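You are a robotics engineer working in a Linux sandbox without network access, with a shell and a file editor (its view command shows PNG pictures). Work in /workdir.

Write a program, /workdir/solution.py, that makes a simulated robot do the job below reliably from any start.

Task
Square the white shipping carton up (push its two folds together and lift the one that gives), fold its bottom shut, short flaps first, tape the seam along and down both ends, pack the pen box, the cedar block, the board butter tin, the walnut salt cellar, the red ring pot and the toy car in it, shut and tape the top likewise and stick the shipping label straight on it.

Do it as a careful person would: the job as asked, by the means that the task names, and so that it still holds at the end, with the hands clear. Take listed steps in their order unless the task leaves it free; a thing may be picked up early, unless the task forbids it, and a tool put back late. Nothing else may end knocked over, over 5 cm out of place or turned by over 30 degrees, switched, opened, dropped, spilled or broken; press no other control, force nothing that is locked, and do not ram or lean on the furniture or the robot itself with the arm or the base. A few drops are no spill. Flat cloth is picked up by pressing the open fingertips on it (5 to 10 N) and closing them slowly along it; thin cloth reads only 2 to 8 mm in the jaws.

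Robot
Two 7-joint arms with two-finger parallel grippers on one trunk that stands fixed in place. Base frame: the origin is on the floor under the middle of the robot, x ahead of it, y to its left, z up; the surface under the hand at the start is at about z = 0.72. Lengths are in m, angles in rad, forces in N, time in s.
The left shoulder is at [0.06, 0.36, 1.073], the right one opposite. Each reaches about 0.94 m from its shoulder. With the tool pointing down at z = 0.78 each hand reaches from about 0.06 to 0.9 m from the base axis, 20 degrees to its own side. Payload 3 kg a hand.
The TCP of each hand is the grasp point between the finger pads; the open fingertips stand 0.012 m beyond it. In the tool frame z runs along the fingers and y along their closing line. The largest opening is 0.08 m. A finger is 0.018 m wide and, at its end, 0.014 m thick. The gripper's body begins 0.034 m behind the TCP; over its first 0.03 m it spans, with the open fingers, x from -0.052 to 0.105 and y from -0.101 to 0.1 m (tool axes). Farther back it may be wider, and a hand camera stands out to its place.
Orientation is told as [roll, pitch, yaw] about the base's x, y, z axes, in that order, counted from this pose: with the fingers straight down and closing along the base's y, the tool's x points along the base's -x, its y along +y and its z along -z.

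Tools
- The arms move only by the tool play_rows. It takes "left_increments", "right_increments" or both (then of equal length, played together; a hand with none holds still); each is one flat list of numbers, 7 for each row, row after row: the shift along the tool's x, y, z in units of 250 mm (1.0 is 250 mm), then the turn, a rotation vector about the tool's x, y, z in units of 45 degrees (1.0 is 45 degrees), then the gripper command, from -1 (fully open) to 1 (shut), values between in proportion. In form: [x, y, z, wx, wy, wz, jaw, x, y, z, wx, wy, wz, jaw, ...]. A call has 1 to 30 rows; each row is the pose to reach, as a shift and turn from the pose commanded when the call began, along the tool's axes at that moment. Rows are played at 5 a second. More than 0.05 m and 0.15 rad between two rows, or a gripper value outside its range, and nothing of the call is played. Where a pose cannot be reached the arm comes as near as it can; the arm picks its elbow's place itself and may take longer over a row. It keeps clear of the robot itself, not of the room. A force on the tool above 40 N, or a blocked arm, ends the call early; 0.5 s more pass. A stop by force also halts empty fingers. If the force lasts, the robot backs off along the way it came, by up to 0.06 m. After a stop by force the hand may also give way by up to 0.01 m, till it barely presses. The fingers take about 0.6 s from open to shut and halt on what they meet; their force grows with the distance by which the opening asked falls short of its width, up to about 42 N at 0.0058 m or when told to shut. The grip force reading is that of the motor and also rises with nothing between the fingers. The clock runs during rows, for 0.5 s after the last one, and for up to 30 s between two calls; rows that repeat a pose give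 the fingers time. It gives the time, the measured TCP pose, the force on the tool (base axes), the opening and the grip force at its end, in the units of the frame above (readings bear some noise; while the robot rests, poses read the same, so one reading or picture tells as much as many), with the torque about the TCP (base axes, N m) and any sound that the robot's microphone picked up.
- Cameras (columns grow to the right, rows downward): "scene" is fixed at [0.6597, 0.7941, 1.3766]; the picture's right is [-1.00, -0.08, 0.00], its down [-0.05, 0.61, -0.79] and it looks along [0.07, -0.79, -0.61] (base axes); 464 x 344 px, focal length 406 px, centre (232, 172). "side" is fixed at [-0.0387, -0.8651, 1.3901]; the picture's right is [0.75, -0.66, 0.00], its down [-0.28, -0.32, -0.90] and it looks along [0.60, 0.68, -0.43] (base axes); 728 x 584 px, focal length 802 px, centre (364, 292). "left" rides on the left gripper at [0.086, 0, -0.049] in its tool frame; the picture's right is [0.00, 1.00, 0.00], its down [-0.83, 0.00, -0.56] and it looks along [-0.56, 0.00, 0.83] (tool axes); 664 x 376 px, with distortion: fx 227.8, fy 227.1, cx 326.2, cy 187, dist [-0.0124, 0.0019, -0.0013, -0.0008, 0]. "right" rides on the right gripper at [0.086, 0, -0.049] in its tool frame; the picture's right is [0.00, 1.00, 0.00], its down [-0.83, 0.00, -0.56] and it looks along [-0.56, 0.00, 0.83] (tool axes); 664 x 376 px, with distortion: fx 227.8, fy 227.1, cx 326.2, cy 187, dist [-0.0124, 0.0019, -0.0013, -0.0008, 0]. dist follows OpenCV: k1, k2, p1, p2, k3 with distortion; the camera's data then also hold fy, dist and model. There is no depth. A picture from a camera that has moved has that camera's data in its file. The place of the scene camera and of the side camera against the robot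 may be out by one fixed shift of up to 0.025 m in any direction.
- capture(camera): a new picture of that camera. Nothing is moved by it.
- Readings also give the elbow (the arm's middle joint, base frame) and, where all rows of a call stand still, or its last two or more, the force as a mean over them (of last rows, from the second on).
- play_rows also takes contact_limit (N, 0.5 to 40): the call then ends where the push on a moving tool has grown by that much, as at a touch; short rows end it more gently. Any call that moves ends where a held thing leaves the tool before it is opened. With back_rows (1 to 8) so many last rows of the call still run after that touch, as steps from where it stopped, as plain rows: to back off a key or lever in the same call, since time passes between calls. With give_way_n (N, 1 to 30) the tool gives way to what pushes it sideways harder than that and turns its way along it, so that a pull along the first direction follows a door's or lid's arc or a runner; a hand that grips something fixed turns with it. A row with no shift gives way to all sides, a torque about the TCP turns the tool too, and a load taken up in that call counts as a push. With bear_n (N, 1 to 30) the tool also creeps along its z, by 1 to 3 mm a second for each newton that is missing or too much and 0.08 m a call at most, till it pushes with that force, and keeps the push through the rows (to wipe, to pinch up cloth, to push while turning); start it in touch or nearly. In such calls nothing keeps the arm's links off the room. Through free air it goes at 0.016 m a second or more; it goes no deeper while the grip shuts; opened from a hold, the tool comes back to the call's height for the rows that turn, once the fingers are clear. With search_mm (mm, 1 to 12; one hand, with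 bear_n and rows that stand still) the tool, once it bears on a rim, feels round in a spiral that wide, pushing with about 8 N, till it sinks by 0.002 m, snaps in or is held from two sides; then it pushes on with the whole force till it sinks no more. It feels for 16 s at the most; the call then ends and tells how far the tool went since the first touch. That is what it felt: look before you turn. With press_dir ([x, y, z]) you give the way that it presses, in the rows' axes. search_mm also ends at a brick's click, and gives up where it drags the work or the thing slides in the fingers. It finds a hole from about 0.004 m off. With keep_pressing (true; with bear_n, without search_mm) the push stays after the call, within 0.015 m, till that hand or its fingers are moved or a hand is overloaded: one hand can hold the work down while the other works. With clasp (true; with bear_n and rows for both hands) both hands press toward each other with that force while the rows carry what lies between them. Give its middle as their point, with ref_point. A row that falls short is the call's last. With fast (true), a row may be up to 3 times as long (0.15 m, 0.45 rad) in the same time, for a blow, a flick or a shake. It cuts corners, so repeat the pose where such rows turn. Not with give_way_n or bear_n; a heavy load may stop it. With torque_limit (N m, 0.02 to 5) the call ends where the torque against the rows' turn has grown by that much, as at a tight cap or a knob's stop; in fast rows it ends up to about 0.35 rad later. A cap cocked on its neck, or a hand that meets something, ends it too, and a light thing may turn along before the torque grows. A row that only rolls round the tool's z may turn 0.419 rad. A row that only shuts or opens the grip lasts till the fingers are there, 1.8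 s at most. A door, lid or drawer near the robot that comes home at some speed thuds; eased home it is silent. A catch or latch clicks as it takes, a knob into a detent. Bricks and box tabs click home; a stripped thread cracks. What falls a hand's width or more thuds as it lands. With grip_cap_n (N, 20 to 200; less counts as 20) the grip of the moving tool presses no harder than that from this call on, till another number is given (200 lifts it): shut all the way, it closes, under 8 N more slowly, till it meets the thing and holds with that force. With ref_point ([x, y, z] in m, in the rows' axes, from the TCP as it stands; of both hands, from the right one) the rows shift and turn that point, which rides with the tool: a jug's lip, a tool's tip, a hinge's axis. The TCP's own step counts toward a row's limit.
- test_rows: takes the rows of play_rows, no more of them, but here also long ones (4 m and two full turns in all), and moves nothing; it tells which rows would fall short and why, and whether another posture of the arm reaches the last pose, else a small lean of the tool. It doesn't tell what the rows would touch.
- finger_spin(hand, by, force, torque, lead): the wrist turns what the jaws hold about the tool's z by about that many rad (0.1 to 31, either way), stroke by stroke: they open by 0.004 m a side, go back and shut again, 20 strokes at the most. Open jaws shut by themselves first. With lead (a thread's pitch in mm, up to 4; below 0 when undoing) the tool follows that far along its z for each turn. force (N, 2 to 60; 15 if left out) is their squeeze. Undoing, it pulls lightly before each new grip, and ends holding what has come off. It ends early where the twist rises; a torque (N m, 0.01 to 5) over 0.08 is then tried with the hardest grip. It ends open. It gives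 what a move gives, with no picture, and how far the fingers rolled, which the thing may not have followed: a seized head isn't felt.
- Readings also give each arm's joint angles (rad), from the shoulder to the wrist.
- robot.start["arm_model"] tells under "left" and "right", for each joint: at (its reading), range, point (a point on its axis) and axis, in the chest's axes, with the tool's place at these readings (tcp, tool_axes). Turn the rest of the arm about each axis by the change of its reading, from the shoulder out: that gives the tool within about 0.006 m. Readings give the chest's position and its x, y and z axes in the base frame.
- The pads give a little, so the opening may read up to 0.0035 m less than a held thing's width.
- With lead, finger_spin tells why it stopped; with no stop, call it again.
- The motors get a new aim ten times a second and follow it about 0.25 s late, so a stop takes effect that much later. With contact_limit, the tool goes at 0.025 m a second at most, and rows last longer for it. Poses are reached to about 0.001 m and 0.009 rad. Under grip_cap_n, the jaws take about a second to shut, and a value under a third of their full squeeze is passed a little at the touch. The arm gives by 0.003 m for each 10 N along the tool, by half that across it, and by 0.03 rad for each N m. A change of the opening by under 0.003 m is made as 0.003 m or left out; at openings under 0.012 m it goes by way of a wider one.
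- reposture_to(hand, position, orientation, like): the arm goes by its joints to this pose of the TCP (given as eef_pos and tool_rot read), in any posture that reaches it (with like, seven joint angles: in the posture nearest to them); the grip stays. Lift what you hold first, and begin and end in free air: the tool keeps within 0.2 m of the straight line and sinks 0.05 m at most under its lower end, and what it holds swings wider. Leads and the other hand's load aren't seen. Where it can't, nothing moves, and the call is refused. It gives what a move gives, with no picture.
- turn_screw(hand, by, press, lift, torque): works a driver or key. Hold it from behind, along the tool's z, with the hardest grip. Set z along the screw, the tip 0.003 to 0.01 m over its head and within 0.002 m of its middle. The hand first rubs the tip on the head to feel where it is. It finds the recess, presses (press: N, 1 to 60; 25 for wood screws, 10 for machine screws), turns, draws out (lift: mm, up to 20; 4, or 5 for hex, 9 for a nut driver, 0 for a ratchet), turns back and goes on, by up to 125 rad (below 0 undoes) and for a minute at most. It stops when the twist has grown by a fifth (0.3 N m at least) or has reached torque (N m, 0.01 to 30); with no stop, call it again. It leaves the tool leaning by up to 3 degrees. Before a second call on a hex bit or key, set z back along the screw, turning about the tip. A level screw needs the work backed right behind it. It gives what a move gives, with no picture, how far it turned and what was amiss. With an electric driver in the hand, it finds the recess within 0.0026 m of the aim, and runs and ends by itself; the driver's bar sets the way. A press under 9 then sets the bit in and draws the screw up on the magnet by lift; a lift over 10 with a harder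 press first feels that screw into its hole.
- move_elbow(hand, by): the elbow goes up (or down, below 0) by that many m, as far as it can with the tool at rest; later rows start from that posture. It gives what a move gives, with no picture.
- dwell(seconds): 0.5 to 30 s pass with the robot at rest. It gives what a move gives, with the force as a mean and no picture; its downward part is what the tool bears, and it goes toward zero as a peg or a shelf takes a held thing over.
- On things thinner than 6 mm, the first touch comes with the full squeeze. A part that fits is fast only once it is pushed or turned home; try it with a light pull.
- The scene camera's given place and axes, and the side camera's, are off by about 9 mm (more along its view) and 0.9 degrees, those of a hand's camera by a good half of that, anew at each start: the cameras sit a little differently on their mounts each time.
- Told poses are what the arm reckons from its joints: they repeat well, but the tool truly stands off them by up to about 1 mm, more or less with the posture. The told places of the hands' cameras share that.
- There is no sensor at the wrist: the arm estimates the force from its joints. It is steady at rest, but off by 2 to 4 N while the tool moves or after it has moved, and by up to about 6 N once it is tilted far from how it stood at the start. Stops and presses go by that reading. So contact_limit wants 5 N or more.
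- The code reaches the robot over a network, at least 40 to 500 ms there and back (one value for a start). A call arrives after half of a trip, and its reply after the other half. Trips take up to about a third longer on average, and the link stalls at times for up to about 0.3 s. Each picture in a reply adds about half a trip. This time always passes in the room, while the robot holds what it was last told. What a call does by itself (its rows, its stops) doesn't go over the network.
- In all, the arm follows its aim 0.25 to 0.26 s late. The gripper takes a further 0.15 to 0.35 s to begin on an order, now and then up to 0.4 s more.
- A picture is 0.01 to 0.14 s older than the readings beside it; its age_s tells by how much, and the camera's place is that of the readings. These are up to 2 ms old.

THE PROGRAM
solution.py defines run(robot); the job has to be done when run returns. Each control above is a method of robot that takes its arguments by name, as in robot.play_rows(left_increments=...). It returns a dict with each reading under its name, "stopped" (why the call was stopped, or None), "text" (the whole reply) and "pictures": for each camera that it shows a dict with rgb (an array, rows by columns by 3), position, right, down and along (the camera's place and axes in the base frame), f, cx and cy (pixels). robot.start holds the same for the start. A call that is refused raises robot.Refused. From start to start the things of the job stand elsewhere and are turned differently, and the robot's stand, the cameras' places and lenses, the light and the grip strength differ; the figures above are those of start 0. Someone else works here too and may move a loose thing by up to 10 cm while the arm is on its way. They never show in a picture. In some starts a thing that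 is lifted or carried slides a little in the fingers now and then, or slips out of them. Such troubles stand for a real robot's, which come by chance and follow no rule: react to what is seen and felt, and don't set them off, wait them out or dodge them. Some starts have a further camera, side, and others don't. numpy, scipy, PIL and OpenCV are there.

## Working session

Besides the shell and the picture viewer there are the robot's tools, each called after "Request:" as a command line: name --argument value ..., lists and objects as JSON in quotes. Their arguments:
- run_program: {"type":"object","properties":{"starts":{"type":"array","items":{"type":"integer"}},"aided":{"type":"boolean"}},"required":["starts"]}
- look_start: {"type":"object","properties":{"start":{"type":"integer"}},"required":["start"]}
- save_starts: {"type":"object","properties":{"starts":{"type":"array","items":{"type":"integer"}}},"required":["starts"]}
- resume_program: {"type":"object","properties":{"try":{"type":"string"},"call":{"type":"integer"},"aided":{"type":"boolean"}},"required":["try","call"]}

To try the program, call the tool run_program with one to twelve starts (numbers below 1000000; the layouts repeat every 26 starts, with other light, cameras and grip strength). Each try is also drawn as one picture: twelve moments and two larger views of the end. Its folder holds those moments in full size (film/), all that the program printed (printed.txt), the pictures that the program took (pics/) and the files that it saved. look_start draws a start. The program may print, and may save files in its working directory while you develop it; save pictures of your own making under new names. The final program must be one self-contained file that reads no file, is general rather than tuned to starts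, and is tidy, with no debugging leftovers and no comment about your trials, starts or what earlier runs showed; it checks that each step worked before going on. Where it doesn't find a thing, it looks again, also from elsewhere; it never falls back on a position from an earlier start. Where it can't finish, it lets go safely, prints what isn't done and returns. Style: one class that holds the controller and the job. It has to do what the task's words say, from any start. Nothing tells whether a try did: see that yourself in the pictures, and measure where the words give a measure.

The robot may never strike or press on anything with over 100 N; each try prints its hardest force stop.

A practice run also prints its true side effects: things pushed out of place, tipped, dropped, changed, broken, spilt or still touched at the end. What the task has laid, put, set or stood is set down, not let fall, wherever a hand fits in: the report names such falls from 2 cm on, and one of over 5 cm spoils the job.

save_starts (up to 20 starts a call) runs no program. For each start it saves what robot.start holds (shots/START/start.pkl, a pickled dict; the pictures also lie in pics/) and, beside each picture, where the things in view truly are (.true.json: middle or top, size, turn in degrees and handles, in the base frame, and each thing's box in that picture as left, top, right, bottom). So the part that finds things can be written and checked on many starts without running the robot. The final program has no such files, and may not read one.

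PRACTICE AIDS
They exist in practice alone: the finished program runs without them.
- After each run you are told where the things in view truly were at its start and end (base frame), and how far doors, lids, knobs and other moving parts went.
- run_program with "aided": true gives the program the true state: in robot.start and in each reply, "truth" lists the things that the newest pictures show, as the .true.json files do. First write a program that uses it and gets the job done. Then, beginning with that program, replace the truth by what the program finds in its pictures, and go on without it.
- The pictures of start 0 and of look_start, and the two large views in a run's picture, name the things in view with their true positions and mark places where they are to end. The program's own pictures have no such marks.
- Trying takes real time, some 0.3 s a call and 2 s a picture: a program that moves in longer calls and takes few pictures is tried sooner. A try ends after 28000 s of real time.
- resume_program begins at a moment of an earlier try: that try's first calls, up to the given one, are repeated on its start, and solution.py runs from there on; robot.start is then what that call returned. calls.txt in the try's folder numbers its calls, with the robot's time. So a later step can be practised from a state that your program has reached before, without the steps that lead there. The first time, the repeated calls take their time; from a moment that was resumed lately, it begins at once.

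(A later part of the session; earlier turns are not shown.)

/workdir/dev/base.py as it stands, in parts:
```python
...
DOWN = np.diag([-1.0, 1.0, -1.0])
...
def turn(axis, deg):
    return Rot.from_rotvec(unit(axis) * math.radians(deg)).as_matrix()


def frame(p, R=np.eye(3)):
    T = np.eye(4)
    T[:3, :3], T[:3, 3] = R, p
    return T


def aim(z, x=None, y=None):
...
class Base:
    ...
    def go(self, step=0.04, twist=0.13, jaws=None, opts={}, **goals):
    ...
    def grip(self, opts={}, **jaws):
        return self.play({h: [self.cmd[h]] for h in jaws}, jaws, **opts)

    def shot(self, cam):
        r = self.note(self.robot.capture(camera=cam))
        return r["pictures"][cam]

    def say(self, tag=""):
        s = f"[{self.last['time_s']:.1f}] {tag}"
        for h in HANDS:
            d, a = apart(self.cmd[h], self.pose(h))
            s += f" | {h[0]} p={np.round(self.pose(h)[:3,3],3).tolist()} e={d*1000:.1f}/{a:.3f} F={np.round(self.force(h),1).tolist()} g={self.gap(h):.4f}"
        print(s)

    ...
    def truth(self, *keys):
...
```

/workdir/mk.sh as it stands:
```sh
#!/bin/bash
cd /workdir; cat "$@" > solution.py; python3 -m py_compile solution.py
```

Request:
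resume_program --try "015_start9" --call 97 --aided true

```text
start 9: the program ran to its end; ended at 185 s after 21 calls; force stops 0; side effects: none; picture: runs/016_start9/film.png
truly, at the start (base frame, m): white shipping carton middle [0.74, -0.035, 0.722], turned -90.0 degrees; pen box middle [0.887, 0.225, 0.747], turned -89.0 degrees; white shipping carton inside top [0.695, -0.035, 0.808], turned -90.0 degrees; cedar block middle [0.72, 0.181, 0.746], turned -93.0 degrees; board butter tin middle [0.805, 0.273, 0.748], turned -90.0 degrees; walnut salt cellar middle [0.805, 0.179, 0.753], turned -90.0 degrees; red ring pot middle [0.72, 0.275, 0.752], turned -90.0 degrees; toy car middle [0.645, 0.225, 0.752], turned -86.0 degrees; shipping label middle [0.924, -0.32, 0.795], turned -90.0 degrees; white shipping carton back bottom flap middle [0.646, -0.205, 0.732], turned to 0.0 degrees (shut 90.0, open 0.0); white shipping carton right bottom flap middle [0.65, -0.24, 0.725], turned to -0.0 degrees (shut 90.0, open 0.0); white shipping carton back wall middle [0.74, -0.205, 0.732], turned to 178.0 degrees (shut 90.0, open 0.0); white shipping carton right wall middle [0.74, -0.24, 0.725], turned to 2.0 degrees (shut 90.0, open 0.0); white shipping carton front bottom flap middle [0.646, -0.035, 0.722], turned to 0.0 degrees (shut 90.0, open 0.0); order board middle [0.765, 0.225, 0.727], turned -90.0 degrees; white shipping carton left bottom flap middle [0.65, 0.0, 0.729], turned to 0.0 degrees (shut 90.0, open 0.0)
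truly, at the end (base frame, m): white shipping carton middle [0.596, -0.115, 0.856], turned -90.0 degrees; pen box middle [0.887, 0.225, 0.747], turned -89.0 degrees; cedar block middle [0.72, 0.181, 0.746], turned -93.0 degrees; board butter tin middle [0.805, 0.273, 0.748], turned -90.0 degrees; walnut salt cellar middle [0.805, 0.18, 0.753], turned -90.0 degrees; red ring pot middle [0.72, 0.275, 0.752], turned -90.0 degrees; toy car middle [0.645, 0.225, 0.752], turned -86.0 degrees; shipping label middle [0.924, -0.32, 0.795], turned -90.0 degrees; white shipping carton left bottom flap middle [0.681, -0.035, 0.923], turned to 62.2 degrees (shut 90.0, open 0.0); white shipping carton right bottom flap middle [0.684, -0.201, 0.921], turned to 65.8 degrees (shut 90.0, open 0.0); white shipping carton right wall middle [0.682, -0.24, 0.856], turned to 87.7 degrees (shut 90.0, open 0.0); white shipping carton left wall middle [0.683, 0.003, 0.856], turned to 87.7 degrees (shut 90.0, open 0.0); white shipping carton back bottom flap middle [0.769, -0.122, 0.95], turned to -0.0 degrees (shut 90.0, open 0.0); white shipping carton front bottom flap middle [0.595, -0.115, 0.95], turned to -1.5 degrees (shut 90.0, open 0.0); white shipping carton back wall middle [0.769, -0.122, 0.856], turned to 92.3 degrees (shut 90.0, open 0.0); white shipping carton right top flap middle [0.682, -0.24, 0.767], turned to -0.1 degrees (shut 90.0, open 0.0)
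truly, parts that move: white shipping carton back bottom flap turns from 90 (shut) to 0 (open) degrees: 0 at the start, 0 to 0 on the way, -0 at the end; white shipping carton right bottom flap turns from 90 (shut) to 0 (open) degrees: -0 at the start, -0.1 to 127 on the way, 65.8 at the end; white shipping carton back wall turns from 90 (shut) to 0 (open) degrees: 178 at the start, 90 to 178 on the way, 92.3 at the end; white shipping carton right wall turns from 90 (shut) to 0 (open) degrees: 2 at the start, 2 to 90 on the way, 87.7 at the end; white shipping carton front bottom flap turns from 90 (shut) to 0 (open) degrees: 0 at the start, -1.7 to 0 on the way, -1.5 at the end; white shipping carton left bottom flap turns from 90 (shut) to 0 (open) degrees: 0 at the start, 0 to 120.2 on the way, 62.2 at the end; white shipping carton right top flap turns from 90 (shut) to 0 (open) degrees: -0.1 at the start, -0.1 to -0.1 on the way, -0.1 at the end; white shipping carton left wall turns from 90 (shut) to 0 (open) degrees: 80.5 at the start, 80.3 to 90 on the way, 87.7 at the end
57] e=0.5/0.002 F=[-2.0, 1.8, 0.4] g=0.0000
   T: C [0.593, -0.12, 0.856] yaw -90.0 tilt 90; baW=90; bbf=0; fbf=0; lbf=-0; leW=90; rbf=-0; riW=90; rtf=-0
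[145.4] 45 | l p=[0.707, -0.022, 0.95] e=2.4/0.005 F=[-0.2, 3.3, 0.4] g=0.0000 | r p=[0.707, -0.221, 0.949] e=2.8/0.004 F=[-1.8, -5.6, 0.3] g=0.0000
   T: C [0.595, -0.111, 0.856] yaw -90.0 tilt 90; bbf=0; fbf=0; lbf=50; leW=90; ltf=0; rbf=36; riW=90; rtf=-0
[148.4] rel | l p=[0.707, 0.027, 0.95] e=1.5/0.004 F=[-0.8, -3.1, 1.8] g=0.0000 | r p=[0.706, -0.269, 0.949] e=0.7/0.004 F=[0.1, 0.9, -0.3] g=0.0000
   T: C [0.594, -0.11, 0.856] yaw -90.0 tilt 90; baW=90; bbf=0; fbf=0; lbf=23; leW=90; ltf=0; rbf=16; riW=90
[151.4] 90 | l p=[0.707, -0.048, 0.924] e=3.7/0.006 F=[0.9, 0.4, 5.1] g=0.0000 | r p=[0.708, -0.197, 0.924] e=5.8/0.007 F=[-0.6, -6.5, 6.0] g=0.0000
   T: C [0.596, -0.107, 0.856] yaw -90.0 tilt 90; baW=91; bbf=0; fbf=-0; lbf=88; leW=89; rbf=84; riW=89; rtf=-0
[153.7] rel | l p=[0.706, 0.027, 0.95] e=1.1/0.003 F=[0.0, -3.2, 0.5] g=0.0000 | r p=[0.706, -0.269, 0.949] e=0.7/0.002 F=[0.5, 1.4, 0.3] g=0.0000
   T: C [0.594, -0.105, 0.856] yaw -90.0 tilt 90; bbf=0; fbf=-0; lbf=44; leW=90; ltf=0; rbf=42; riW=90; rtf=-0
[156.7] 110 | l p=[0.707, -0.043, 0.909] e=4.0/0.004 F=[2.9, 0.0, 5.9] g=0.0000 | r p=[0.706, -0.198, 0.909] e=3.4/0.002 F=[-1.2, -2.6, 5.3] g=0.0000
   T: C [0.597, -0.11, 0.856] yaw -90.0 tilt 90; baW=92; bbf=0; fbf=-1; lbf=106; leW=88; rbf=111; riW=88; rtf=-0
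[159.0] rel | l p=[0.705, 0.027, 0.951] e=1.6/0.003 F=[0.9, -3.3, 2.6] g=0.0000 | r p=[0.706, -0.269, 0.949] e=0.7/0.003 F=[-1.1, 1.6, -1.2] g=0.0000
   T: C [0.596, -0.11, 0.856] yaw -90.0 tilt 90; bbf=0; fbf=-1; lbf=54; leW=88; ltf=0; rbf=57; riW=88; rtf=-0
[162.0] 125 | l p=[0.707, -0.043, 0.897] e=4.5/0.003 F=[0.8, -1.2, 7.7] g=0.0000 | r p=[0.706, -0.199, 0.896] e=2.6/0.000 F=[-0.9, -0.1, 6.3] g=0.0000
   T: C [0.597, -0.112, 0.856] yaw -90.0 tilt 90; baW=92; bbf=-0; lbf=120; leW=88; ltf=0; rbf=127; riW=88; rtf=-0
[164.3] rel | l p=[0.705, 0.027, 0.951] e=2.0/0.004 F=[0.7, -3.1, 1.1] g=0.0000 | r p=[0.705, -0.269, 0.949] e=1.0/0.003 F=[0.5, 2.2, 0.7] g=0.0000
   T: C [0.596, -0.115, 0.856] yaw -90.0 tilt 90; bbf=-0; fbf=-2; lbf=62; leW=88; ltf=0; rbf=66; riW=88; rtf=-0
[184.9] later | l p=[0.706, 0.027, 0.951] e=1.7/0.005 F=[0.2, -2.8, 1.0] g=0.0000 | r p=[0.705, -0.269, 0.948] e=0.9/0.004 F=[0.6, 1.5, 0.6] g=0.0000
   T: C [0.596, -0.115, 0.856] yaw -90.0 tilt 90; bbf=-0; fbf=-2; lbf=62; leW=88; ltf=0; rbf=66; riW=88; rtf=-0
```

```bash
cd /workdir; tail -1 runs/016_start9/calls.txt
cat > dev/e4.py <<'E'
def run(robot):
    b = Base(robot); b.jaw=dict(left=0,right=0)
    def st(t='',cam='side'):
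        b.say(t); b.shot(cam); b.truth()
    c=np.array([0.6825,-0.1185,0.907])
    b.go(left=[frame([0.7,0.05,1.05],b.cmd['left'][:3,:3]),frame([0.6,0.25,1.05],DOWN)],right=[frame([0.7,-0.28,1.05],b.cmd['right'][:3,:3]),frame([0.594,-0.115,1.05],turn(Z,-90)@DOWN)],jaws=dict(right=0.04))
    def Q(a,z,c=c): return frame(np.r_[c[:2],z]+turn(Z,a)@[-0.0885,0,0],turn(Z,a-90)@DOWN)
    b.go(right=Q(0,0.975)); b.grip(right=0,opts=dict(grip_cap_n=20)); st('pinch')
    b.go(right=[Q(a,0.975) for a in range(0,71,10)],twist=0.08); st('yawed')
    b.grip(right=0.04); b.go(right=Q(70,1.05)); st('free')
E
./mk.sh dev/base.py dev/e4.py
```

```text
118 184.9 s capture
```

Request:
resume_program --try "016_start9" --call 118 --aided true

```text
start 9: the program ran to its end; ended at 198 s after 9 calls; force stops 0; side effects: none; picture: runs/017_start9/film.png
truly, at the start (base frame, m): white shipping carton middle [0.74, -0.035, 0.722], turned -90.0 degrees; pen box middle [0.887, 0.225, 0.747], turned -89.0 degrees; white shipping carton inside top [0.695, -0.035, 0.808], turned -90.0 degrees; cedar block middle [0.72, 0.181, 0.746], turned -93.0 degrees; board butter tin middle [0.805, 0.273, 0.748], turned -90.0 degrees; walnut salt cellar middle [0.805, 0.179, 0.753], turned -90.0 degrees; red ring pot middle [0.72, 0.275, 0.752], turned -90.0 degrees; toy car middle [0.645, 0.225, 0.752], turned -86.0 degrees; shipping label middle [0.924, -0.32, 0.795], turned -90.0 degrees; white shipping carton back bottom flap middle [0.646, -0.205, 0.732], turned to 0.0 degrees (shut 90.0, open 0.0); white shipping carton right bottom flap middle [0.65, -0.24, 0.725], turned to -0.0 degrees (shut 90.0, open 0.0); white shipping carton back wall middle [0.74, -0.205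, 0.732], turned to 178.0 degrees (shut 90.0, open 0.0); white shipping carton right wall middle [0.74, -0.24, 0.725], turned to 2.0 degrees (shut 90.0, open 0.0); white shipping carton front bottom flap middle [0.646, -0.035, 0.722], turned to 0.0 degrees (shut 90.0, open 0.0); order board middle [0.765, 0.225, 0.727], turned -90.0 degrees; white shipping carton left bottom flap middle [0.65, 0.0, 0.729], turned to 0.0 degrees (shut 90.0, open 0.0)
truly, at the end (base frame, m): white shipping carton middle [0.648, -0.201, 0.856], turned -20.0 degrees; pen box middle [0.887, 0.225, 0.747], turned -89.0 degrees; white shipping carton inside top [0.678, -0.119, 0.901], turned -20.0 degrees; cedar block middle [0.72, 0.181, 0.746], turned -93.0 degrees; board butter tin middle [0.805, 0.273, 0.748], turned -90.0 degrees; walnut salt cellar middle [0.805, 0.18, 0.753], turned -90.0 degrees; red ring pot middle [0.72, 0.275, 0.752], turned -90.0 degrees; toy car middle [0.645, 0.225, 0.752], turned -86.0 degrees; shipping label middle [0.924, -0.32, 0.795], turned -90.0 degrees; white shipping carton front bottom flap middle [0.648, -0.201, 0.95], turned to -0.1 degrees (shut 90.0, open 0.0); white shipping carton left bottom flap middle [0.602, -0.093, 0.923], turned to 62.1 degrees (shut 90.0, open 0.0); white shipping carton right bottom flap middle [0.759, -0.147, 0.921], turned to 65.8 degrees (shut 90.0, open 0.0); white shipping carton back bottom flap middle [0.714, -0.04, 0.95], turned to -0.0 degrees (shut 90.0, open 0.0); white shipping carton right wall middle [0.796, -0.162, 0.856], turned to 87.5 degrees (shut 90.0, open 0.0); white shipping carton left wall middle [0.567, -0.079, 0.856], turned to 87.5 degrees (shut 90.0, open 0.0); white shipping carton back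 wall middle [0.714, -0.04, 0.856], turned to 92.5 degrees (shut 90.0, open 0.0)
truly, parts that move: white shipping carton back bottom flap turns from 90 (shut) to 0 (open) degrees: 0 at the start, 0 to 0 on the way, -0 at the end; white shipping carton right bottom flap turns from 90 (shut) to 0 (open) degrees: -0 at the start, -0.1 to 127 on the way, 65.8 at the end; white shipping carton back wall turns from 90 (shut) to 0 (open) degrees: 178 at the start, 90 to 178 on the way, 92.5 at the end; white shipping carton right wall turns from 90 (shut) to 0 (open) degrees: 2 at the start, 2 to 90 on the way, 87.5 at the end; white shipping carton front bottom flap turns from 90 (shut) to 0 (open) degrees: 0 at the start, -1.5 to 0 on the way, -0.1 at the end; white shipping carton left bottom flap turns from 90 (shut) to 0 (open) degrees: 0 at the start, 0 to 120.2 on the way, 62.1 at the end; white shipping carton left wall turns from 90 (shut) to 0 (open) degrees: 89.8 at the start, 87.5 to 90 on the way, 87.5 at the end; white shipping carton left top flap turns from 90 (shut) to 0 (open) degrees: 0.5 at the start, 0.5 to 0.5 on the way, 0.5 at the end
[190.9] pinch | l p=[0.6, 0.25, 1.049] e=1.3/0.007 F=[-1.3, -2.0, 1.9] g=0.0000 | r p=[0.593, -0.119, 0.975] e=0.9/0.008 F=[0.4, 0.7, -2.6] g=0.0034
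   T: C [0.594, -0.115, 0.856] yaw -90.0 tilt 90; baW=92; bbf=-0; fbf=-0; in [0.681, -0.115, 0.901]; lbf=62; leW=88; rbf=66; riW=88
[195.9] yawed | l p=[0.6, 0.25, 1.049] e=1.2/0.007 F=[-1.2, -2.1, 2.2] g=0.0000 | r p=[0.652, -0.202, 0.975] e=0.3/0.002 F=[-1.2, -0.3, -1.5] g=0.0034
   T: C [0.648, -0.201, 0.856] yaw -20.0 tilt 90; baW=92; bbf=-0; fbf=-0; in [0.678, -0.119, 0.901]; lbf=62; leW=88; rbf=66; riW=88
[198.1] free | l p=[0.6, 0.25, 1.049] e=1.4/0.007 F=[-0.7, -1.7, 2.1] g=0.0000 | r p=[0.652, -0.202, 1.05] e=0.5/0.002 F=[0.5, -0.6, -0.7] g=0.0404
   T: C [0.648, -0.201, 0.856] yaw -20.0 tilt 90; baW=92; bbf=-0; fbf=-0; in [0.678, -0.119, 0.901]; lbf=62; leW=88; rbf=66; riW=88
```

```bash
cd /workdir; tail -1 runs/017_start9/calls.txt; cat > dev/e5.py <<'E'
def run(robot):
    b = Base(robot)
    def st(t='',cam='side'):
        b.say(t); b.shot(cam); b.truth()
    c=np.array([0.681,-0.1205,0.907]); u=turn(Z,-20)@X; v=turn(Z,-20)@Y
    def P(s,th,r,tilt=30):
        n=-s*v; H=c+s*v*0.087; t=math.radians(th)
        d=n*math.sin(t)+Z*math.cos(t); m=-n*math.cos(t)+Z*math.sin(t)
        R=turn(u,-s*tilt)@aim(-Z,x=s*v)
        tip=max(R@np.array([x,0,0.011])@(-m) for x in (-0.008,0.008))
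        return frame(H+r*d+m*(0.002+tip),R)
    def up(T,h): return frame(T[:3,3]+Z*h,T[:3,:3])
    def both(th,r): return dict(left=[P(1,t,r) for t in th],right=[P(-1,t,r) for t in th])
    b.go(left=up(P(1,-20,0.08),0.06),right=up(P(-1,-20,0.08),0.06),jaws=dict(left=0.06,right=0.06))
    b.go(**both([-15],0.07)); st('pre')
    a0=-5
    for a in (10,20,30,45,60,75):
        r=b.go(**both(np.linspace(a0,a,4),0.068 if a<50 else 0.055),step=0.02); st(a); a0=a
        if r: break
E
./mk.sh dev/base.py dev/e5.py
```

```text
127 198.2 s capture
```

Request:
resume_program --try "017_start9" --call 127 --aided true

```text
start 9: the program ran to its end; ended at 207 s after 9 calls; force stops 1, the hardest at 48 N; side effects: wj carton back bottom is still touched; wj carton front bottom is still touched; picture: runs/018_start9/film.png
truly, at the start (base frame, m): white shipping carton middle [0.74, -0.035, 0.722], turned -90.0 degrees; pen box middle [0.887, 0.225, 0.747], turned -89.0 degrees; white shipping carton inside top [0.695, -0.035, 0.808], turned -90.0 degrees; cedar block middle [0.72, 0.181, 0.746], turned -93.0 degrees; board butter tin middle [0.805, 0.273, 0.748], turned -90.0 degrees; walnut salt cellar middle [0.805, 0.179, 0.753], turned -90.0 degrees; red ring pot middle [0.72, 0.275, 0.752], turned -90.0 degrees; toy car middle [0.645, 0.225, 0.752], turned -86.0 degrees; shipping label middle [0.924, -0.32, 0.795], turned -90.0 degrees; white shipping carton back bottom flap middle [0.646, -0.205, 0.732], turned to 0.0 degrees (shut 90.0, open 0.0); white shipping carton right bottom flap middle [0.65, -0.24, 0.725], turned to -0.0 degrees (shut 90.0, open 0.0); white shipping carton back wall middle [0.74, -0.205, 0.732], turned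 to 178.0 degrees (shut 90.0, open 0.0); white shipping carton right wall middle [0.74, -0.24, 0.725], turned to 2.0 degrees (shut 90.0, open 0.0); white shipping carton front bottom flap middle [0.646, -0.035, 0.722], turned to 0.0 degrees (shut 90.0, open 0.0); order board middle [0.765, 0.225, 0.727], turned -90.0 degrees; white shipping carton left bottom flap middle [0.65, 0.0, 0.729], turned to 0.0 degrees (shut 90.0, open 0.0)
truly, at the end (base frame, m): white shipping carton middle [0.656, -0.201, 0.857], turned -20.0 degrees; pen box middle [0.887, 0.225, 0.747], turned -89.0 degrees; cedar block middle [0.72, 0.181, 0.746], turned -93.0 degrees; board butter tin middle [0.805, 0.273, 0.748], turned -90.0 degrees; walnut salt cellar middle [0.805, 0.18, 0.753], turned -90.0 degrees; red ring pot middle [0.72, 0.275, 0.752], turned -90.0 degrees; toy car middle [0.645, 0.225, 0.752], turned -86.0 degrees; shipping label middle [0.924, -0.32, 0.795], turned -90.0 degrees; white shipping carton back bottom flap middle [0.714, -0.041, 0.95], turned to 5.0 degrees (shut 90.0, open 0.0); white shipping carton front bottom flap middle [0.658, -0.197, 0.95], turned to 4.9 degrees (shut 90.0, open 0.0); white shipping carton back wall middle [0.716, -0.038, 0.856], turned to 90.1 degrees (shut 90.0, open 0.0); white shipping carton right bottom flap middle [0.763, -0.147, 0.921], turned to 65.8 degrees (shut 90.0, open 0.0); white shipping carton left bottom flap middle [0.607, -0.091, 0.924], turned to 62.2 degrees (shut 90.0, open 0.0); white shipping carton right wall middle [0.8, -0.161, 0.857], turned to 89.9 degrees (shut 90.0, open 0.0); white shipping carton left wall middle [0.571, -0.078, 0.857], turned to 89.9 degrees (shut 90.0, open 0.0); white shipping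 carton back top flap middle [0.715, -0.039, 0.763], turned to 1.9 degrees (shut 90.0, open 0.0)
truly, parts that move: white shipping carton back bottom flap turns from 90 (shut) to 0 (open) degrees: 0 at the start, 0 to 5.1 on the way, 5 at the end; white shipping carton right bottom flap turns from 90 (shut) to 0 (open) degrees: -0 at the start, -0 to 65.8 on the way, 65.8 at the end; white shipping carton back wall turns from 90 (shut) to 0 (open) degrees: 178 at the start, 90 to 178 on the way, 90.1 at the end; white shipping carton right wall turns from 90 (shut) to 0 (open) degrees: 2 at the start, 2 to 90 on the way, 89.9 at the end; white shipping carton front bottom flap turns from 90 (shut) to 0 (open) degrees: 0 at the start, -1.5 to 5.4 on the way, 4.9 at the end; white shipping carton left bottom flap turns from 90 (shut) to 0 (open) degrees: 0 at the start, 0 to 62.3 on the way, 62.2 at the end; white shipping carton left wall turns from 90 (shut) to 0 (open) degrees: 87.7 at the start, 87.5 to 90 on the way, 89.9 at the end; white shipping carton right top flap turns from 90 (shut) to 0 (open) degrees: -0.1 at the start, -0.1 to -0.1 on the way, -0.1 at the end
[202.9] pre | l p=[0.72, -0.011, 0.971] e=1.2/0.009 F=[1.0, -2.0, 1.3] g=0.0598 | r p=[0.64, -0.23, 0.972] e=0.8/0.008 F=[0.0, 0.2, -0.6] g=0.0605
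   T: C [0.648, -0.201, 0.856] yaw -20.0 tilt 90; baW=92; bbf=-0; fbf=-0; ftf=0; lbf=62; leW=88; rbf=66; riW=88
[204.4] 10 | l p=[0.715, -0.029, 0.976] e=7.4/0.016 F=[4.9, 10.4, 1.7] g=0.0598 | r p=[0.65, -0.211, 0.977] e=5.5/0.005 F=[-6.2, -11.9, -0.4] g=0.0605
   T: C [0.655, -0.203, 0.856] yaw -20.0 tilt 90; baW=90; bbf=5; fbf=5; ftf=0; lbf=62; leW=90; rbf=66; riW=90
[205.8] 20 | l p=[0.718, -0.029, 0.978] e=20.2/0.027 F=[9.9, 29.6, 3.1] g=0.0598 | r p=[0.654, -0.21, 0.978] e=15.9/0.009 F=[-12.7, -29.6, 3.0] g=0.0605
   T: C [0.656, -0.202, 0.856] yaw -20.0 tilt 90; baW=90; bbf=5; fbf=5; ftf=-0; lbf=62; leW=90; rbf=66; riW=90
STOP stopped in row 4 (right hand): the force on the tool passed its limit at 48 N (the reading
[207.2] 30 | l p=[0.719, -0.028, 0.978] e=0.0/0.000 F=[0.1, 1.6, 0.9] g=0.0598 | r p=[0.656, -0.211, 0.977] e=0.0/0.000 F=[-1.5, -3.7, -0.6] g=0.0605
   T: C [0.656, -0.201, 0.857] yaw -20.0 tilt 90; baW=90; bbf=5; fbf=5; ftf=-1; lbf=62; leW=90; rbf=66; riW=90
```

```bash
cd /workdir
cat > dev/e6.py <<'E'
def run(robot):
    b = Base(robot)
    def st(t='',cam='side'):
        b.say(t); b.shot(cam); b.truth()
    c=np.array([0.681,-0.1205,0.907]); u=turn(Z,-20)@X; v=turn(Z,-20)@Y
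    def P(s,th,r,tilt=30):
        n=-s*v; H=c+s*v*0.087; t=math.radians(th)
        d=n*math.sin(t)+Z*math.cos(t); m=-n*math.cos(t)+Z*math.sin(t)
        R=turn(u,-s*tilt)@aim(-Z,x=s*v)
        tip=max(R@np.array([x,0,0.011])@(-m) for x in (-0.008,0.008))
        return frame(H+r*d+m*(0.002+tip),R)
    def up(T,h): return frame(T[:3,3]+Z*h,T[:3,:3])
    A=frame(c+0.042*v+Z*0.009,aim(-Z,x=v))
    b.go(left=up(A,0.12),right=up(P(-1,-20,0.08),0.06),jaws=dict(left=0.08,right=0.06))
    b.go(right=P(-1,-15,0.07),left=up(A,0.05)); st('pre')
    for h in (0.02,0.01,0.0):
        b.go(left=up(A,h),step=0.01); b.say(h)
    st('held'); b.shot('scene')
    a0=-5
    for a in (20,45,90):
        r=b.go(right=[P(-1,t,0.068 if t<50 else 0.055) for t in np.linspace(a0,a,6)],step=0.02); st(a); a0=a
        if r: return
    b.go(left=[up(A,0.11),up(P(1,-20,0.08),0.06),P(1,-15,0.07)],jaws=dict(left=0.06)); st('left out')
    b.go(left=[P(1,t,0.068 if t<50 else 0.055) for t in np.linspace(-5,90,14)],step=0.02); st('both')
    b.go(left=[P(1,t,0.06) for t in np.linspace(90,20,8)]+[up(P(1,20,0.06),0.06)],right=[P(-1,t,0.06) for t in np.linspace(90,20,8)]+[up(P(-1,20,0.06),0.06)],step=0.02); st('rel')
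E
./mk.sh dev/base.py dev/e6.py
```

```text
(no output)
```

Request:
resume_program --try "017_start9" --call 127 --aided true

```text
start 9: the program ran to its end; ended at 222 s after 20 calls; force stops 2, the hardest at 51 N; side effects: wj carton back bottom is still touched; wj carton front bottom is still touched; picture: runs/019_start9/film.png
truly, at the start (base frame, m): white shipping carton middle [0.74, -0.035, 0.722], turned -90.0 degrees; pen box middle [0.887, 0.225, 0.747], turned -89.0 degrees; white shipping carton inside top [0.695, -0.035, 0.808], turned -90.0 degrees; cedar block middle [0.72, 0.181, 0.746], turned -93.0 degrees; board butter tin middle [0.805, 0.273, 0.748], turned -90.0 degrees; walnut salt cellar middle [0.805, 0.179, 0.753], turned -90.0 degrees; red ring pot middle [0.72, 0.275, 0.752], turned -90.0 degrees; toy car middle [0.645, 0.225, 0.752], turned -86.0 degrees; shipping label middle [0.924, -0.32, 0.795], turned -90.0 degrees; white shipping carton back bottom flap middle [0.646, -0.205, 0.732], turned to 0.0 degrees (shut 90.0, open 0.0); white shipping carton right bottom flap middle [0.65, -0.24, 0.725], turned to -0.0 degrees (shut 90.0, open 0.0); white shipping carton back wall middle [0.74, -0.205, 0.732], turned to 178.0 degrees (shut 90.0, open 0.0); white shipping carton right wall middle [0.74, -0.24, 0.725], turned to 2.0 degrees (shut 90.0, open 0.0); white shipping carton front bottom flap middle [0.646, -0.035, 0.722], turned to 0.0 degrees (shut 90.0, open 0.0); order board middle [0.765, 0.225, 0.727], turned -90.0 degrees; white shipping carton left bottom flap middle [0.65, 0.0, 0.729], turned to 0.0 degrees (shut 90.0, open 0.0)
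truly, at the end (base frame, m): white shipping carton middle [0.669, -0.141, 0.856], turned -19.0 degrees; pen box middle [0.887, 0.225, 0.747], turned -89.0 degrees; white shipping carton inside top [0.697, -0.059, 0.901], turned -19.0 degrees; cedar block middle [0.72, 0.181, 0.746], turned -93.0 degrees; board butter tin middle [0.805, 0.273, 0.748], turned -90.0 degrees; walnut salt cellar middle [0.805, 0.18, 0.753], turned -90.0 degrees; red ring pot middle [0.72, 0.275, 0.752], turned -90.0 degrees; toy car middle [0.645, 0.225, 0.752], turned -86.0 degrees; shipping label middle [0.924, -0.32, 0.795], turned -90.0 degrees; white shipping carton front bottom flap middle [0.67, -0.139, 0.95], turned to 2.8 degrees (shut 90.0, open 0.0); white shipping carton right bottom flap middle [0.774, -0.084, 0.911], turned to 79.7 degrees (shut 90.0, open 0.0); white shipping carton back bottom flap middle [0.726, 0.017, 0.95], turned to 7.1 degrees (shut 90.0, open 0.0); white shipping carton left bottom flap middle [0.619, -0.033, 0.923], turned to 62.3 degrees (shut 90.0, open 0.0); white shipping carton back wall middle [0.728, 0.022, 0.856], turned to 91.2 degrees (shut 90.0, open 0.0); white shipping carton front top flap middle [0.669, -0.141, 0.763], turned to 0.9 degrees (shut 90.0, open 0.0); white shipping carton left wall middle [0.583, -0.02, 0.856], turned to 88.8 degrees (shut 90.0, open 0.0)
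truly, parts that move: white shipping carton back bottom flap turns from 90 (shut) to 0 (open) degrees: 0 at the start, -0.2 to 22.4 on the way, 7.1 at the end; white shipping carton right bottom flap turns from 90 (shut) to 0 (open) degrees: -0 at the start, -0 to 93.4 on the way, 79.7 at the end; white shipping carton back wall turns from 90 (shut) to 0 (open) degrees: 178 at the start, 91.2 to 178 on the way, 91.2 at the end; white shipping carton right wall turns from 90 (shut) to 0 (open) degrees: 2 at the start, 2 to 88.8 on the way, 88.8 at the end; white shipping carton front bottom flap turns from 90 (shut) to 0 (open) degrees: 0 at the start, -0.2 to 14.6 on the way, 2.8 at the end; white shipping carton left bottom flap turns from 90 (shut) to 0 (open) degrees: 0 at the start, 0 to 92.8 on the way, 62.3 at the end; white shipping carton left wall turns from 90 (shut) to 0 (open) degrees: 87.5 at the start, 87.5 to 88.8 on the way, 88.8 at the end; white shipping carton front top flap turns from 90 (shut) to 0 (open) degrees: -0.3 at the start, -0.3 to 1.3 on the way, 0.9 at the end
 e=0.5/0.005 F=[0.4, 0.4, -1.9] g=0.0605
[206.1] 0.01 | l p=[0.695, -0.081, 0.925] e=0.9/0.008 F=[-2.0, -0.2, 3.8] g=0.0796 | r p=[0.641, -0.23, 0.972] e=0.5/0.005 F=[0.3, 0.4, -1.9] g=0.0605
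[207.0] 0.0 | l p=[0.695, -0.081, 0.916] e=0.4/0.007 F=[-2.5, 0.2, 5.7] g=0.0792 | r p=[0.641, -0.23, 0.972] e=0.5/0.005 F=[0.3, 0.4, -1.9] g=0.0605
[207.0] held | l p=[0.695, -0.081, 0.916] e=0.4/0.007 F=[-2.5, 0.2, 5.7] g=0.0792 | r p=[0.641, -0.23, 0.972] e=0.5/0.005 F=[0.3, 0.4, -1.9] g=0.0605
   T: C [0.647, -0.2, 0.856] yaw -20.0 tilt 90; baW=92; bbf=-0; fbf=-0; in [0.676, -0.119, 0.901]; lbf=91; leW=88; rbf=91; riW=88
[209.0] 20 | l p=[0.696, -0.079, 0.916] e=1.9/0.011 F=[-1.1, 2.8, 6.4] g=0.0796 | r p=[0.654, -0.195, 0.977] e=1.6/0.003 F=[-2.7, -5.6, -2.3] g=0.0605
   T: C [0.649, -0.192, 0.862] yaw -20.0 tilt 92; baW=92; bbf=-0; fbf=10; in [0.679, -0.109, 0.904]; lbf=92; leW=88; rbf=93; riW=88
[210.8] 45 | l p=[0.697, -0.078, 0.917] e=3.6/0.009 F=[-0.3, 4.9, 7.1] g=0.0796 | r p=[0.665, -0.169, 0.967] e=3.2/0.005 F=[-4.1, -6.5, 2.8] g=0.0605
   T: C [0.656, -0.171, 0.868] yaw -20.0 tilt 95; baW=92; bbf=9; fbf=15; in [0.688, -0.086, 0.905]; lbf=93; leW=88; rbf=93; riW=88
[213.6] 90 | l p=[0.698, -0.076, 0.917] e=5.7/0.008 F=[0.4, 7.4, 7.0] g=0.0796 | r p=[0.671, -0.155, 0.923] e=4.5/0.008 F=[-5.1, -10.5, 0.7] g=0.0605
   T: C [0.668, -0.139, 0.856] yaw -20.0 tilt 90; baW=92; bbf=22; fbf=7; in [0.698, -0.058, 0.901]; lbf=90; leW=88; rbf=91; riW=88
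[216.3] left out | l p=[0.721, -0.01, 0.971] e=0.6/0.007 F=[-0.1, 0.9, 0.7] g=0.0595 | r p=[0.67, -0.15, 0.922] e=0.4/0.004 F=[-0.7, 0.7, -1.4] g=0.0605
   T: C [0.673, -0.124, 0.856] yaw -19.0 tilt 90; baW=92; bbf=6; fbf=1; ftf=-0; in [0.701, -0.042, 0.901]; lbf=62; rbf=82; riW=88
STOP stopped in row 14 (left hand): the force on the tool passed its limit at 46 N (the reading
[220.2] both | l p=[0.704, -0.074, 0.953] e=0.0/0.000 F=[2.4, -0.2, 5.2] g=0.0595 | r p=[0.669, -0.157, 0.921] e=6.8/0.038 F=[-1.8, -2.3, 0.7] g=0.0605
   T: C [0.669, -0.139, 0.856] yaw -19.0 tilt 90; baW=91; bbf=7; fbf=3; ftf=1; in [0.697, -0.056, 0.901]; lbf=62; rbf=80; riW=89
STOP stopped in row 3 (left hand): the force on the tool passed its limit at 51 N (the readings
[221.5] rel | l p=[0.705, -0.077, 0.955] e=0.0/0.000 F=[1.1, -2.3, 6.2] g=0.0595 | r p=[0.67, -0.159, 0.92] e=0.0/0.000 F=[-1.6, 0.0, -1.5] g=0.0605
   T: C [0.669, -0.141, 0.856] yaw -19.0 tilt 90; baW=91; bbf=7; fbf=3; ftf=1; in [0.697, -0.059, 0.901]; lbf=62; rbf=80; riW=89
```

```bash
cd /workdir
cat > dev/e7.py <<'E'
def run(robot):
    b = Base(robot)
    def st(t='',cam='side'):
        b.say(t); b.shot(cam); b.truth()
    c=np.array([0.68,-0.121,0.903])
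    def E(s,th,d=0.003):
        n=-s*Y; H=c+s*Y*0.122+X*0.022; t=math.radians(th)
        k=np.interp(th,[50,90,125],[0,0.022,0.03])
        p=H+(0.086-np.interp(th,[0,40,70],[d,d,0]))*(n*math.sin(t)+Z*math.cos(t))
        if th>90: p=H+(0.086-k-0.014)*(n*math.sin(t)+Z*math.cos(t))+n*0.014; 
        else: p=p-n*k
        return frame(p+Z*(0.012+0.002*math.sin(t)),DOWN)
    def up(T,h): return frame(T[:3,3]+Z*h,T[:3,:3])
    b.go(left=[up(b.cmd['left'],0.05),frame([0.6,0.25,1.05],DOWN)],right=[up(b.cmd['right'],0.05),up(E(-1,0),0.05)],jaws=dict(left=0.08,right=0))
    for h in (0.008,0.004,0.002,0.0):
        b.go(right=up(E(-1,0),h),step=0.01); b.say(h)
    a0=0
    for a in (10,20,40,60,90,125):
        r=b.go(right=[E(-1,t) for t in np.linspace(a0,a,5)],step=0.02); st(a); a0=a
        if r: return
    b.go(right=up(E(-1,125),0.14)); st('rel')
E
./mk.sh dev/base.py dev/e7.py
```

```text
(no output)
```

Request:
resume_program --try "015_start9" --call 97 --aided true

```text
start 9: the program ran to its end; ended at 157 s after 19 calls; force stops 0; side effects: none; picture: runs/020_start9/film.png
truly, at the start (base frame, m): white shipping carton middle [0.74, -0.035, 0.722], turned -90.0 degrees; pen box middle [0.887, 0.225, 0.747], turned -89.0 degrees; white shipping carton inside top [0.695, -0.035, 0.808], turned -90.0 degrees; cedar block middle [0.72, 0.181, 0.746], turned -93.0 degrees; board butter tin middle [0.805, 0.273, 0.748], turned -90.0 degrees; walnut salt cellar middle [0.805, 0.179, 0.753], turned -90.0 degrees; red ring pot middle [0.72, 0.275, 0.752], turned -90.0 degrees; toy car middle [0.645, 0.225, 0.752], turned -86.0 degrees; shipping label middle [0.924, -0.32, 0.795], turned -90.0 degrees; white shipping carton back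 bottom flap middle [0.646, -0.205, 0.732], turned to 0.0 degrees (shut 90.0, open 0.0); white shipping carton right bottom flap middle [0.65, -0.24, 0.725], turned to -0.0 degrees (shut 90.0, open 0.0); white shipping carton back wall middle [0.74, -0.205, 0.732], turned to 178.0 degrees (shut 90.0, open 0.0); white shipping carton right wall middle [0.74, -0.24, 0.725], turned to 2.0 degrees (shut 90.0, open 0.0); white shipping carton front bottom flap middle [0.646, -0.035, 0.722], turned to 0.0 degrees (shut 90.0, open 0.0); order board middle [0.765, 0.225, 0.727], turned -90.0 degrees; white shipping carton left bottom flap middle [0.65, 0.0, 0.729], turned to 0.0 degrees (shut 90.0, open 0.0)
truly, at the end (base frame, m): white shipping carton middle [0.588, -0.158, 0.856], turned -89.0 degrees; pen box middle [0.887, 0.225, 0.747], turned -89.0 degrees; white shipping carton inside top [0.674, -0.156, 0.901], turned -89.0 degrees; cedar block middle [0.72, 0.181, 0.746], turned -93.0 degrees; board butter tin middle [0.805, 0.273, 0.748], turned -90.0 degrees; walnut salt cellar middle [0.805, 0.18, 0.753], turned -90.0 degrees; red ring pot middle [0.72, 0.275, 0.752], turned -90.0 degrees; toy car middle [0.645, 0.225, 0.752], turned -86.0 degrees; shipping label middle [0.924, -0.32, 0.795], turned -90.0 degrees; white shipping carton back bottom flap middle [0.761, -0.162, 0.95], turned to 0.0 degrees (shut 90.0, open 0.0); white shipping carton right bottom flap middle [0.677, -0.246, 0.928], turned to 54.6 degrees (shut 90.0, open 0.0); white shipping carton front bottom flap middle [0.588, -0.158, 0.95], turned to 0.0 degrees (shut 90.0, open 0.0); white shipping carton left bottom flap middle [0.673, -0.038, 0.946], turned to -0.0 degrees (shut 90.0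, open 0.0); white shipping carton back wall middle [0.761, -0.162, 0.856], turned to 92.3 degrees (shut 90.0, open 0.0); white shipping carton right wall middle [0.676, -0.282, 0.856], turned to 87.7 degrees (shut 90.0, open 0.0); white shipping carton left wall middle [0.673, -0.038, 0.856], turned to 87.7 degrees (shut 90.0, open 0.0)
truly, parts that move: white shipping carton back bottom flap turns from 90 (shut) to 0 (open) degrees: 0 at the start, 0 to 0 on the way, 0 at the end; white shipping carton right bottom flap turns from 90 (shut) to 0 (open) degrees: -0 at the start, -0.1 to 108.5 on the way, 54.6 at the end; white shipping carton back wall turns from 90 (shut) to 0 (open) degrees: 178 at the start, 90.1 to 178 on the way, 92.3 at the end; white shipping carton right wall turns from 90 (shut) to 0 (open) degrees: 2 at the start, 2 to 89.9 on the way, 87.7 at the end; white shipping carton front bottom flap turns from 90 (shut) to 0 (open) degrees: 0 at the start, 0 to 0 on the way, 0 at the end; white shipping carton left bottom flap turns from 90 (shut) to 0 (open) degrees: 0 at the start, 0 to 0 on the way, -0 at the end; white shipping carton left wall turns from 90 (shut) to 0 (open) degrees: 89.8 at the start, 87.7 to 89.8 on the way, 87.7 at the end; white shipping carton left top flap turns from 90 (shut) to 0 (open) degrees: 0.5 at the start, 0.5 to 0.5 on the way, 0.5 at the end
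.008 | l p=[0.6, 0.25, 1.051] e=0.9/0.006 F=[1.1, -4.2, 3.6] g=0.0800 | r p=[0.702, -0.243, 1.006] e=0.4/0.003 F=[-0.5, -1.1, -0.5] g=0.0000
[144.6] 0.004 | l p=[0.6, 0.25, 1.051] e=0.9/0.006 F=[1.1, -4.2, 3.6] g=0.0800 | r p=[0.702, -0.243, 1.001] e=0.8/0.003 F=[0.5, -0.4, -2.8] g=0.0000
[145.3] 0.002 | l p=[0.6, 0.25, 1.051] e=0.9/0.006 F=[1.1, -4.2, 3.7] g=0.0800 | r p=[0.702, -0.243, 1.001] e=1.1/0.003 F=[0.4, 0.2, 0.6] g=0.0000
[146.1] 0.0 | l p=[0.6, 0.25, 1.051] e=0.9/0.006 F=[1.1, -4.2, 3.7] g=0.0800 | r p=[0.702, -0.243, 1.001] e=3.0/0.003 F=[-0.5, -0.1, 3.2] g=0.0000
[147.6] 10 | l p=[0.6, 0.25, 1.051] e=0.9/0.006 F=[1.0, -4.3, 3.7] g=0.0800 | r p=[0.702, -0.229, 1.0] e=3.2/0.005 F=[0.0, -1.8, 4.6] g=0.0000
   T: C [0.593, -0.12, 0.856] yaw -90.0 tilt 90; baW=90; bbf=0; fbf=0; in [0.68, -0.12, 0.901]; lbf=-0; rbf=9; riW=90; rtf=-0
[149.3] 20 | l p=[0.6, 0.25, 1.051] e=0.9/0.006 F=[1.0, -4.3, 3.7] g=0.0800 | r p=[0.702, -0.215, 0.997] e=3.2/0.005 F=[-0.4, -1.9, 4.2] g=0.0000
   T: C [0.593, -0.12, 0.856] yaw -90.0 tilt 90; baW=90; bbf=0; fbf=0; in [0.68, -0.12, 0.901]; lbf=-0; rbf=18; riW=90; rtf=-0
[150.9] 40 | l p=[0.6, 0.25, 1.051] e=0.9/0.006 F=[0.9, -4.3, 3.7] g=0.0800 | r p=[0.702, -0.189, 0.983] e=3.4/0.003 F=[-0.3, 0.9, 5.3] g=0.0000
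   T: C [0.593, -0.12, 0.856] yaw -90.0 tilt 90; baW=90; bbf=0; fbf=0; in [0.68, -0.12, 0.901]; lbf=-0; rbf=38; riW=90; rtf=-0
[152.6] 60 | l p=[0.6, 0.25, 1.051] e=0.9/0.006 F=[0.9, -4.3, 3.6] g=0.0800 | r p=[0.701, -0.174, 0.961] e=2.6/0.003 F=[-0.1, 1.7, 2.9] g=0.0000
   T: C [0.591, -0.124, 0.856] yaw -90.0 tilt 90; baW=91; bbf=0; fbf=0; in [0.678, -0.124, 0.901]; lbf=-0; leW=89; rbf=59; riW=89
[154.2] 90 | l p=[0.6, 0.25, 1.051] e=0.9/0.006 F=[0.7, -4.1, 3.7] g=0.0800 | r p=[0.701, -0.178, 0.918] e=1.8/0.002 F=[-0.6, 2.5, 1.6] g=0.0000
   T: C [0.588, -0.14, 0.856] yaw -89.0 tilt 90; baW=92; bbf=0; btf=0; fbf=0; in [0.675, -0.139, 0.901]; lbf=-0; rbf=89; riW=88
[155.9] 125 | l p=[0.6, 0.25, 1.051] e=0.9/0.006 F=[0.6, -4.2, 3.7] g=0.0800 | r p=[0.702, -0.195, 0.893] e=0.7/0.004 F=[1.3, 0.1, 2.7] g=0.0000
   T: C [0.589, -0.154, 0.856] yaw -89.0 tilt 90; baW=92; bbf=0; btf=0; fbf=0; in [0.675, -0.153, 0.901]; rbf=108; riW=88; rtf=-0
[157.3] rel | l p=[0.601, 0.25, 1.051] e=0.9/0.006 F=[0.4, -4.4, 3.5] g=0.0800 | r p=[0.701, -0.195, 1.032] e=0.9/0.003 F=[-0.7, 0.6, -2.0] g=0.0000
   T: C [0.588, -0.158, 0.856] yaw -89.0 tilt 90; baW=92; bbf=0; fbf=0; in [0.674, -0.156, 0.901]; lbf=-0; leW=88; rbf=55; riW=88
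```

```bash
cd /workdir
cat > dev/e8.py <<'E'
def run(robot):
    b = Base(robot)
    def st(t='',cam='side'):
        b.say(t); b.shot(cam); b.truth()
    c=np.array([0.678,-0.1195,0.907]); u=turn(Z,-20)@X; v=turn(Z,-20)@Y
    def E(s,th,tilt=30,du=0.0,dl=0.004):
        n=-s*v; H=c+s*v*0.087+du*u; t=math.radians(th)
        d=n*math.sin(t)+Z*math.cos(t); m=-n*math.cos(t)+Z*math.sin(t)
        R=turn(u,-s*tilt)@aim(-Z,x=s*v)
        dl=np.interp(th,[0,45,80],[dl,dl,0])
        if th<90-tilt: p=H+(0.086-dl)*d+m*0.002
        else: p=H+(0.086-0.008-dl)*d+m*0.002-R[:,0]*0.008
        return frame(p-R[:,2]*0.012,R)
    def up(T,h): return frame(T[:3,3]+Z*h,T[:3,:3])
    A=frame(c+0.044*v+Z*0.009,aim(-Z,x=v))
    b.go(left=up(A,0.12),right=up(E(-1,0),0.06),jaws=dict(left=0.08,right=0.06))
    b.go(right=up(E(-1,0),0.015),left=up(A,0.05))
    b.go(left=A,step=0.01); st('held')
    b.go(right=E(-1,0),step=0.005); st('edge')
    b.go(right=[E(-1,t) for t in np.linspace(0,40,9)],step=0.02); st(40)
    b.go(left=[frame(A[:3,3]+Z*0.11+v*0.01,A[:3,:3]),up(E(1,0),0.03)],jaws=dict(left=0.06),step=0.02); st('left out')
    b.go(right=[E(-1,t) for t in np.linspace(40,92,9)],step=0.02); st(90)
    b.go(right=[E(-1,t,dl=0) for t in np.linspace(90,40,7)]+[up(E(-1,40),0.03),frame(E(-1,0)[:3,3]+Z*0.05-v*0.1,E(-1,0)[:3,:3])],step=0.02); st('rel')
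    b.go(left=[up(E(1,0),0.01),E(1,0)],step=0.005); st('edge')
    b.go(left=[E(1,t) for t in np.linspace(0,92,18)],step=0.02); st(90)
    b.go(left=[E(1,t,dl=0) for t in np.linspace(90,40,7)]+[up(E(1,40),0.05)],step=0.02); st('rel')
E
./mk.sh dev/base.py dev/e8.py
```

```text
(no output)
```

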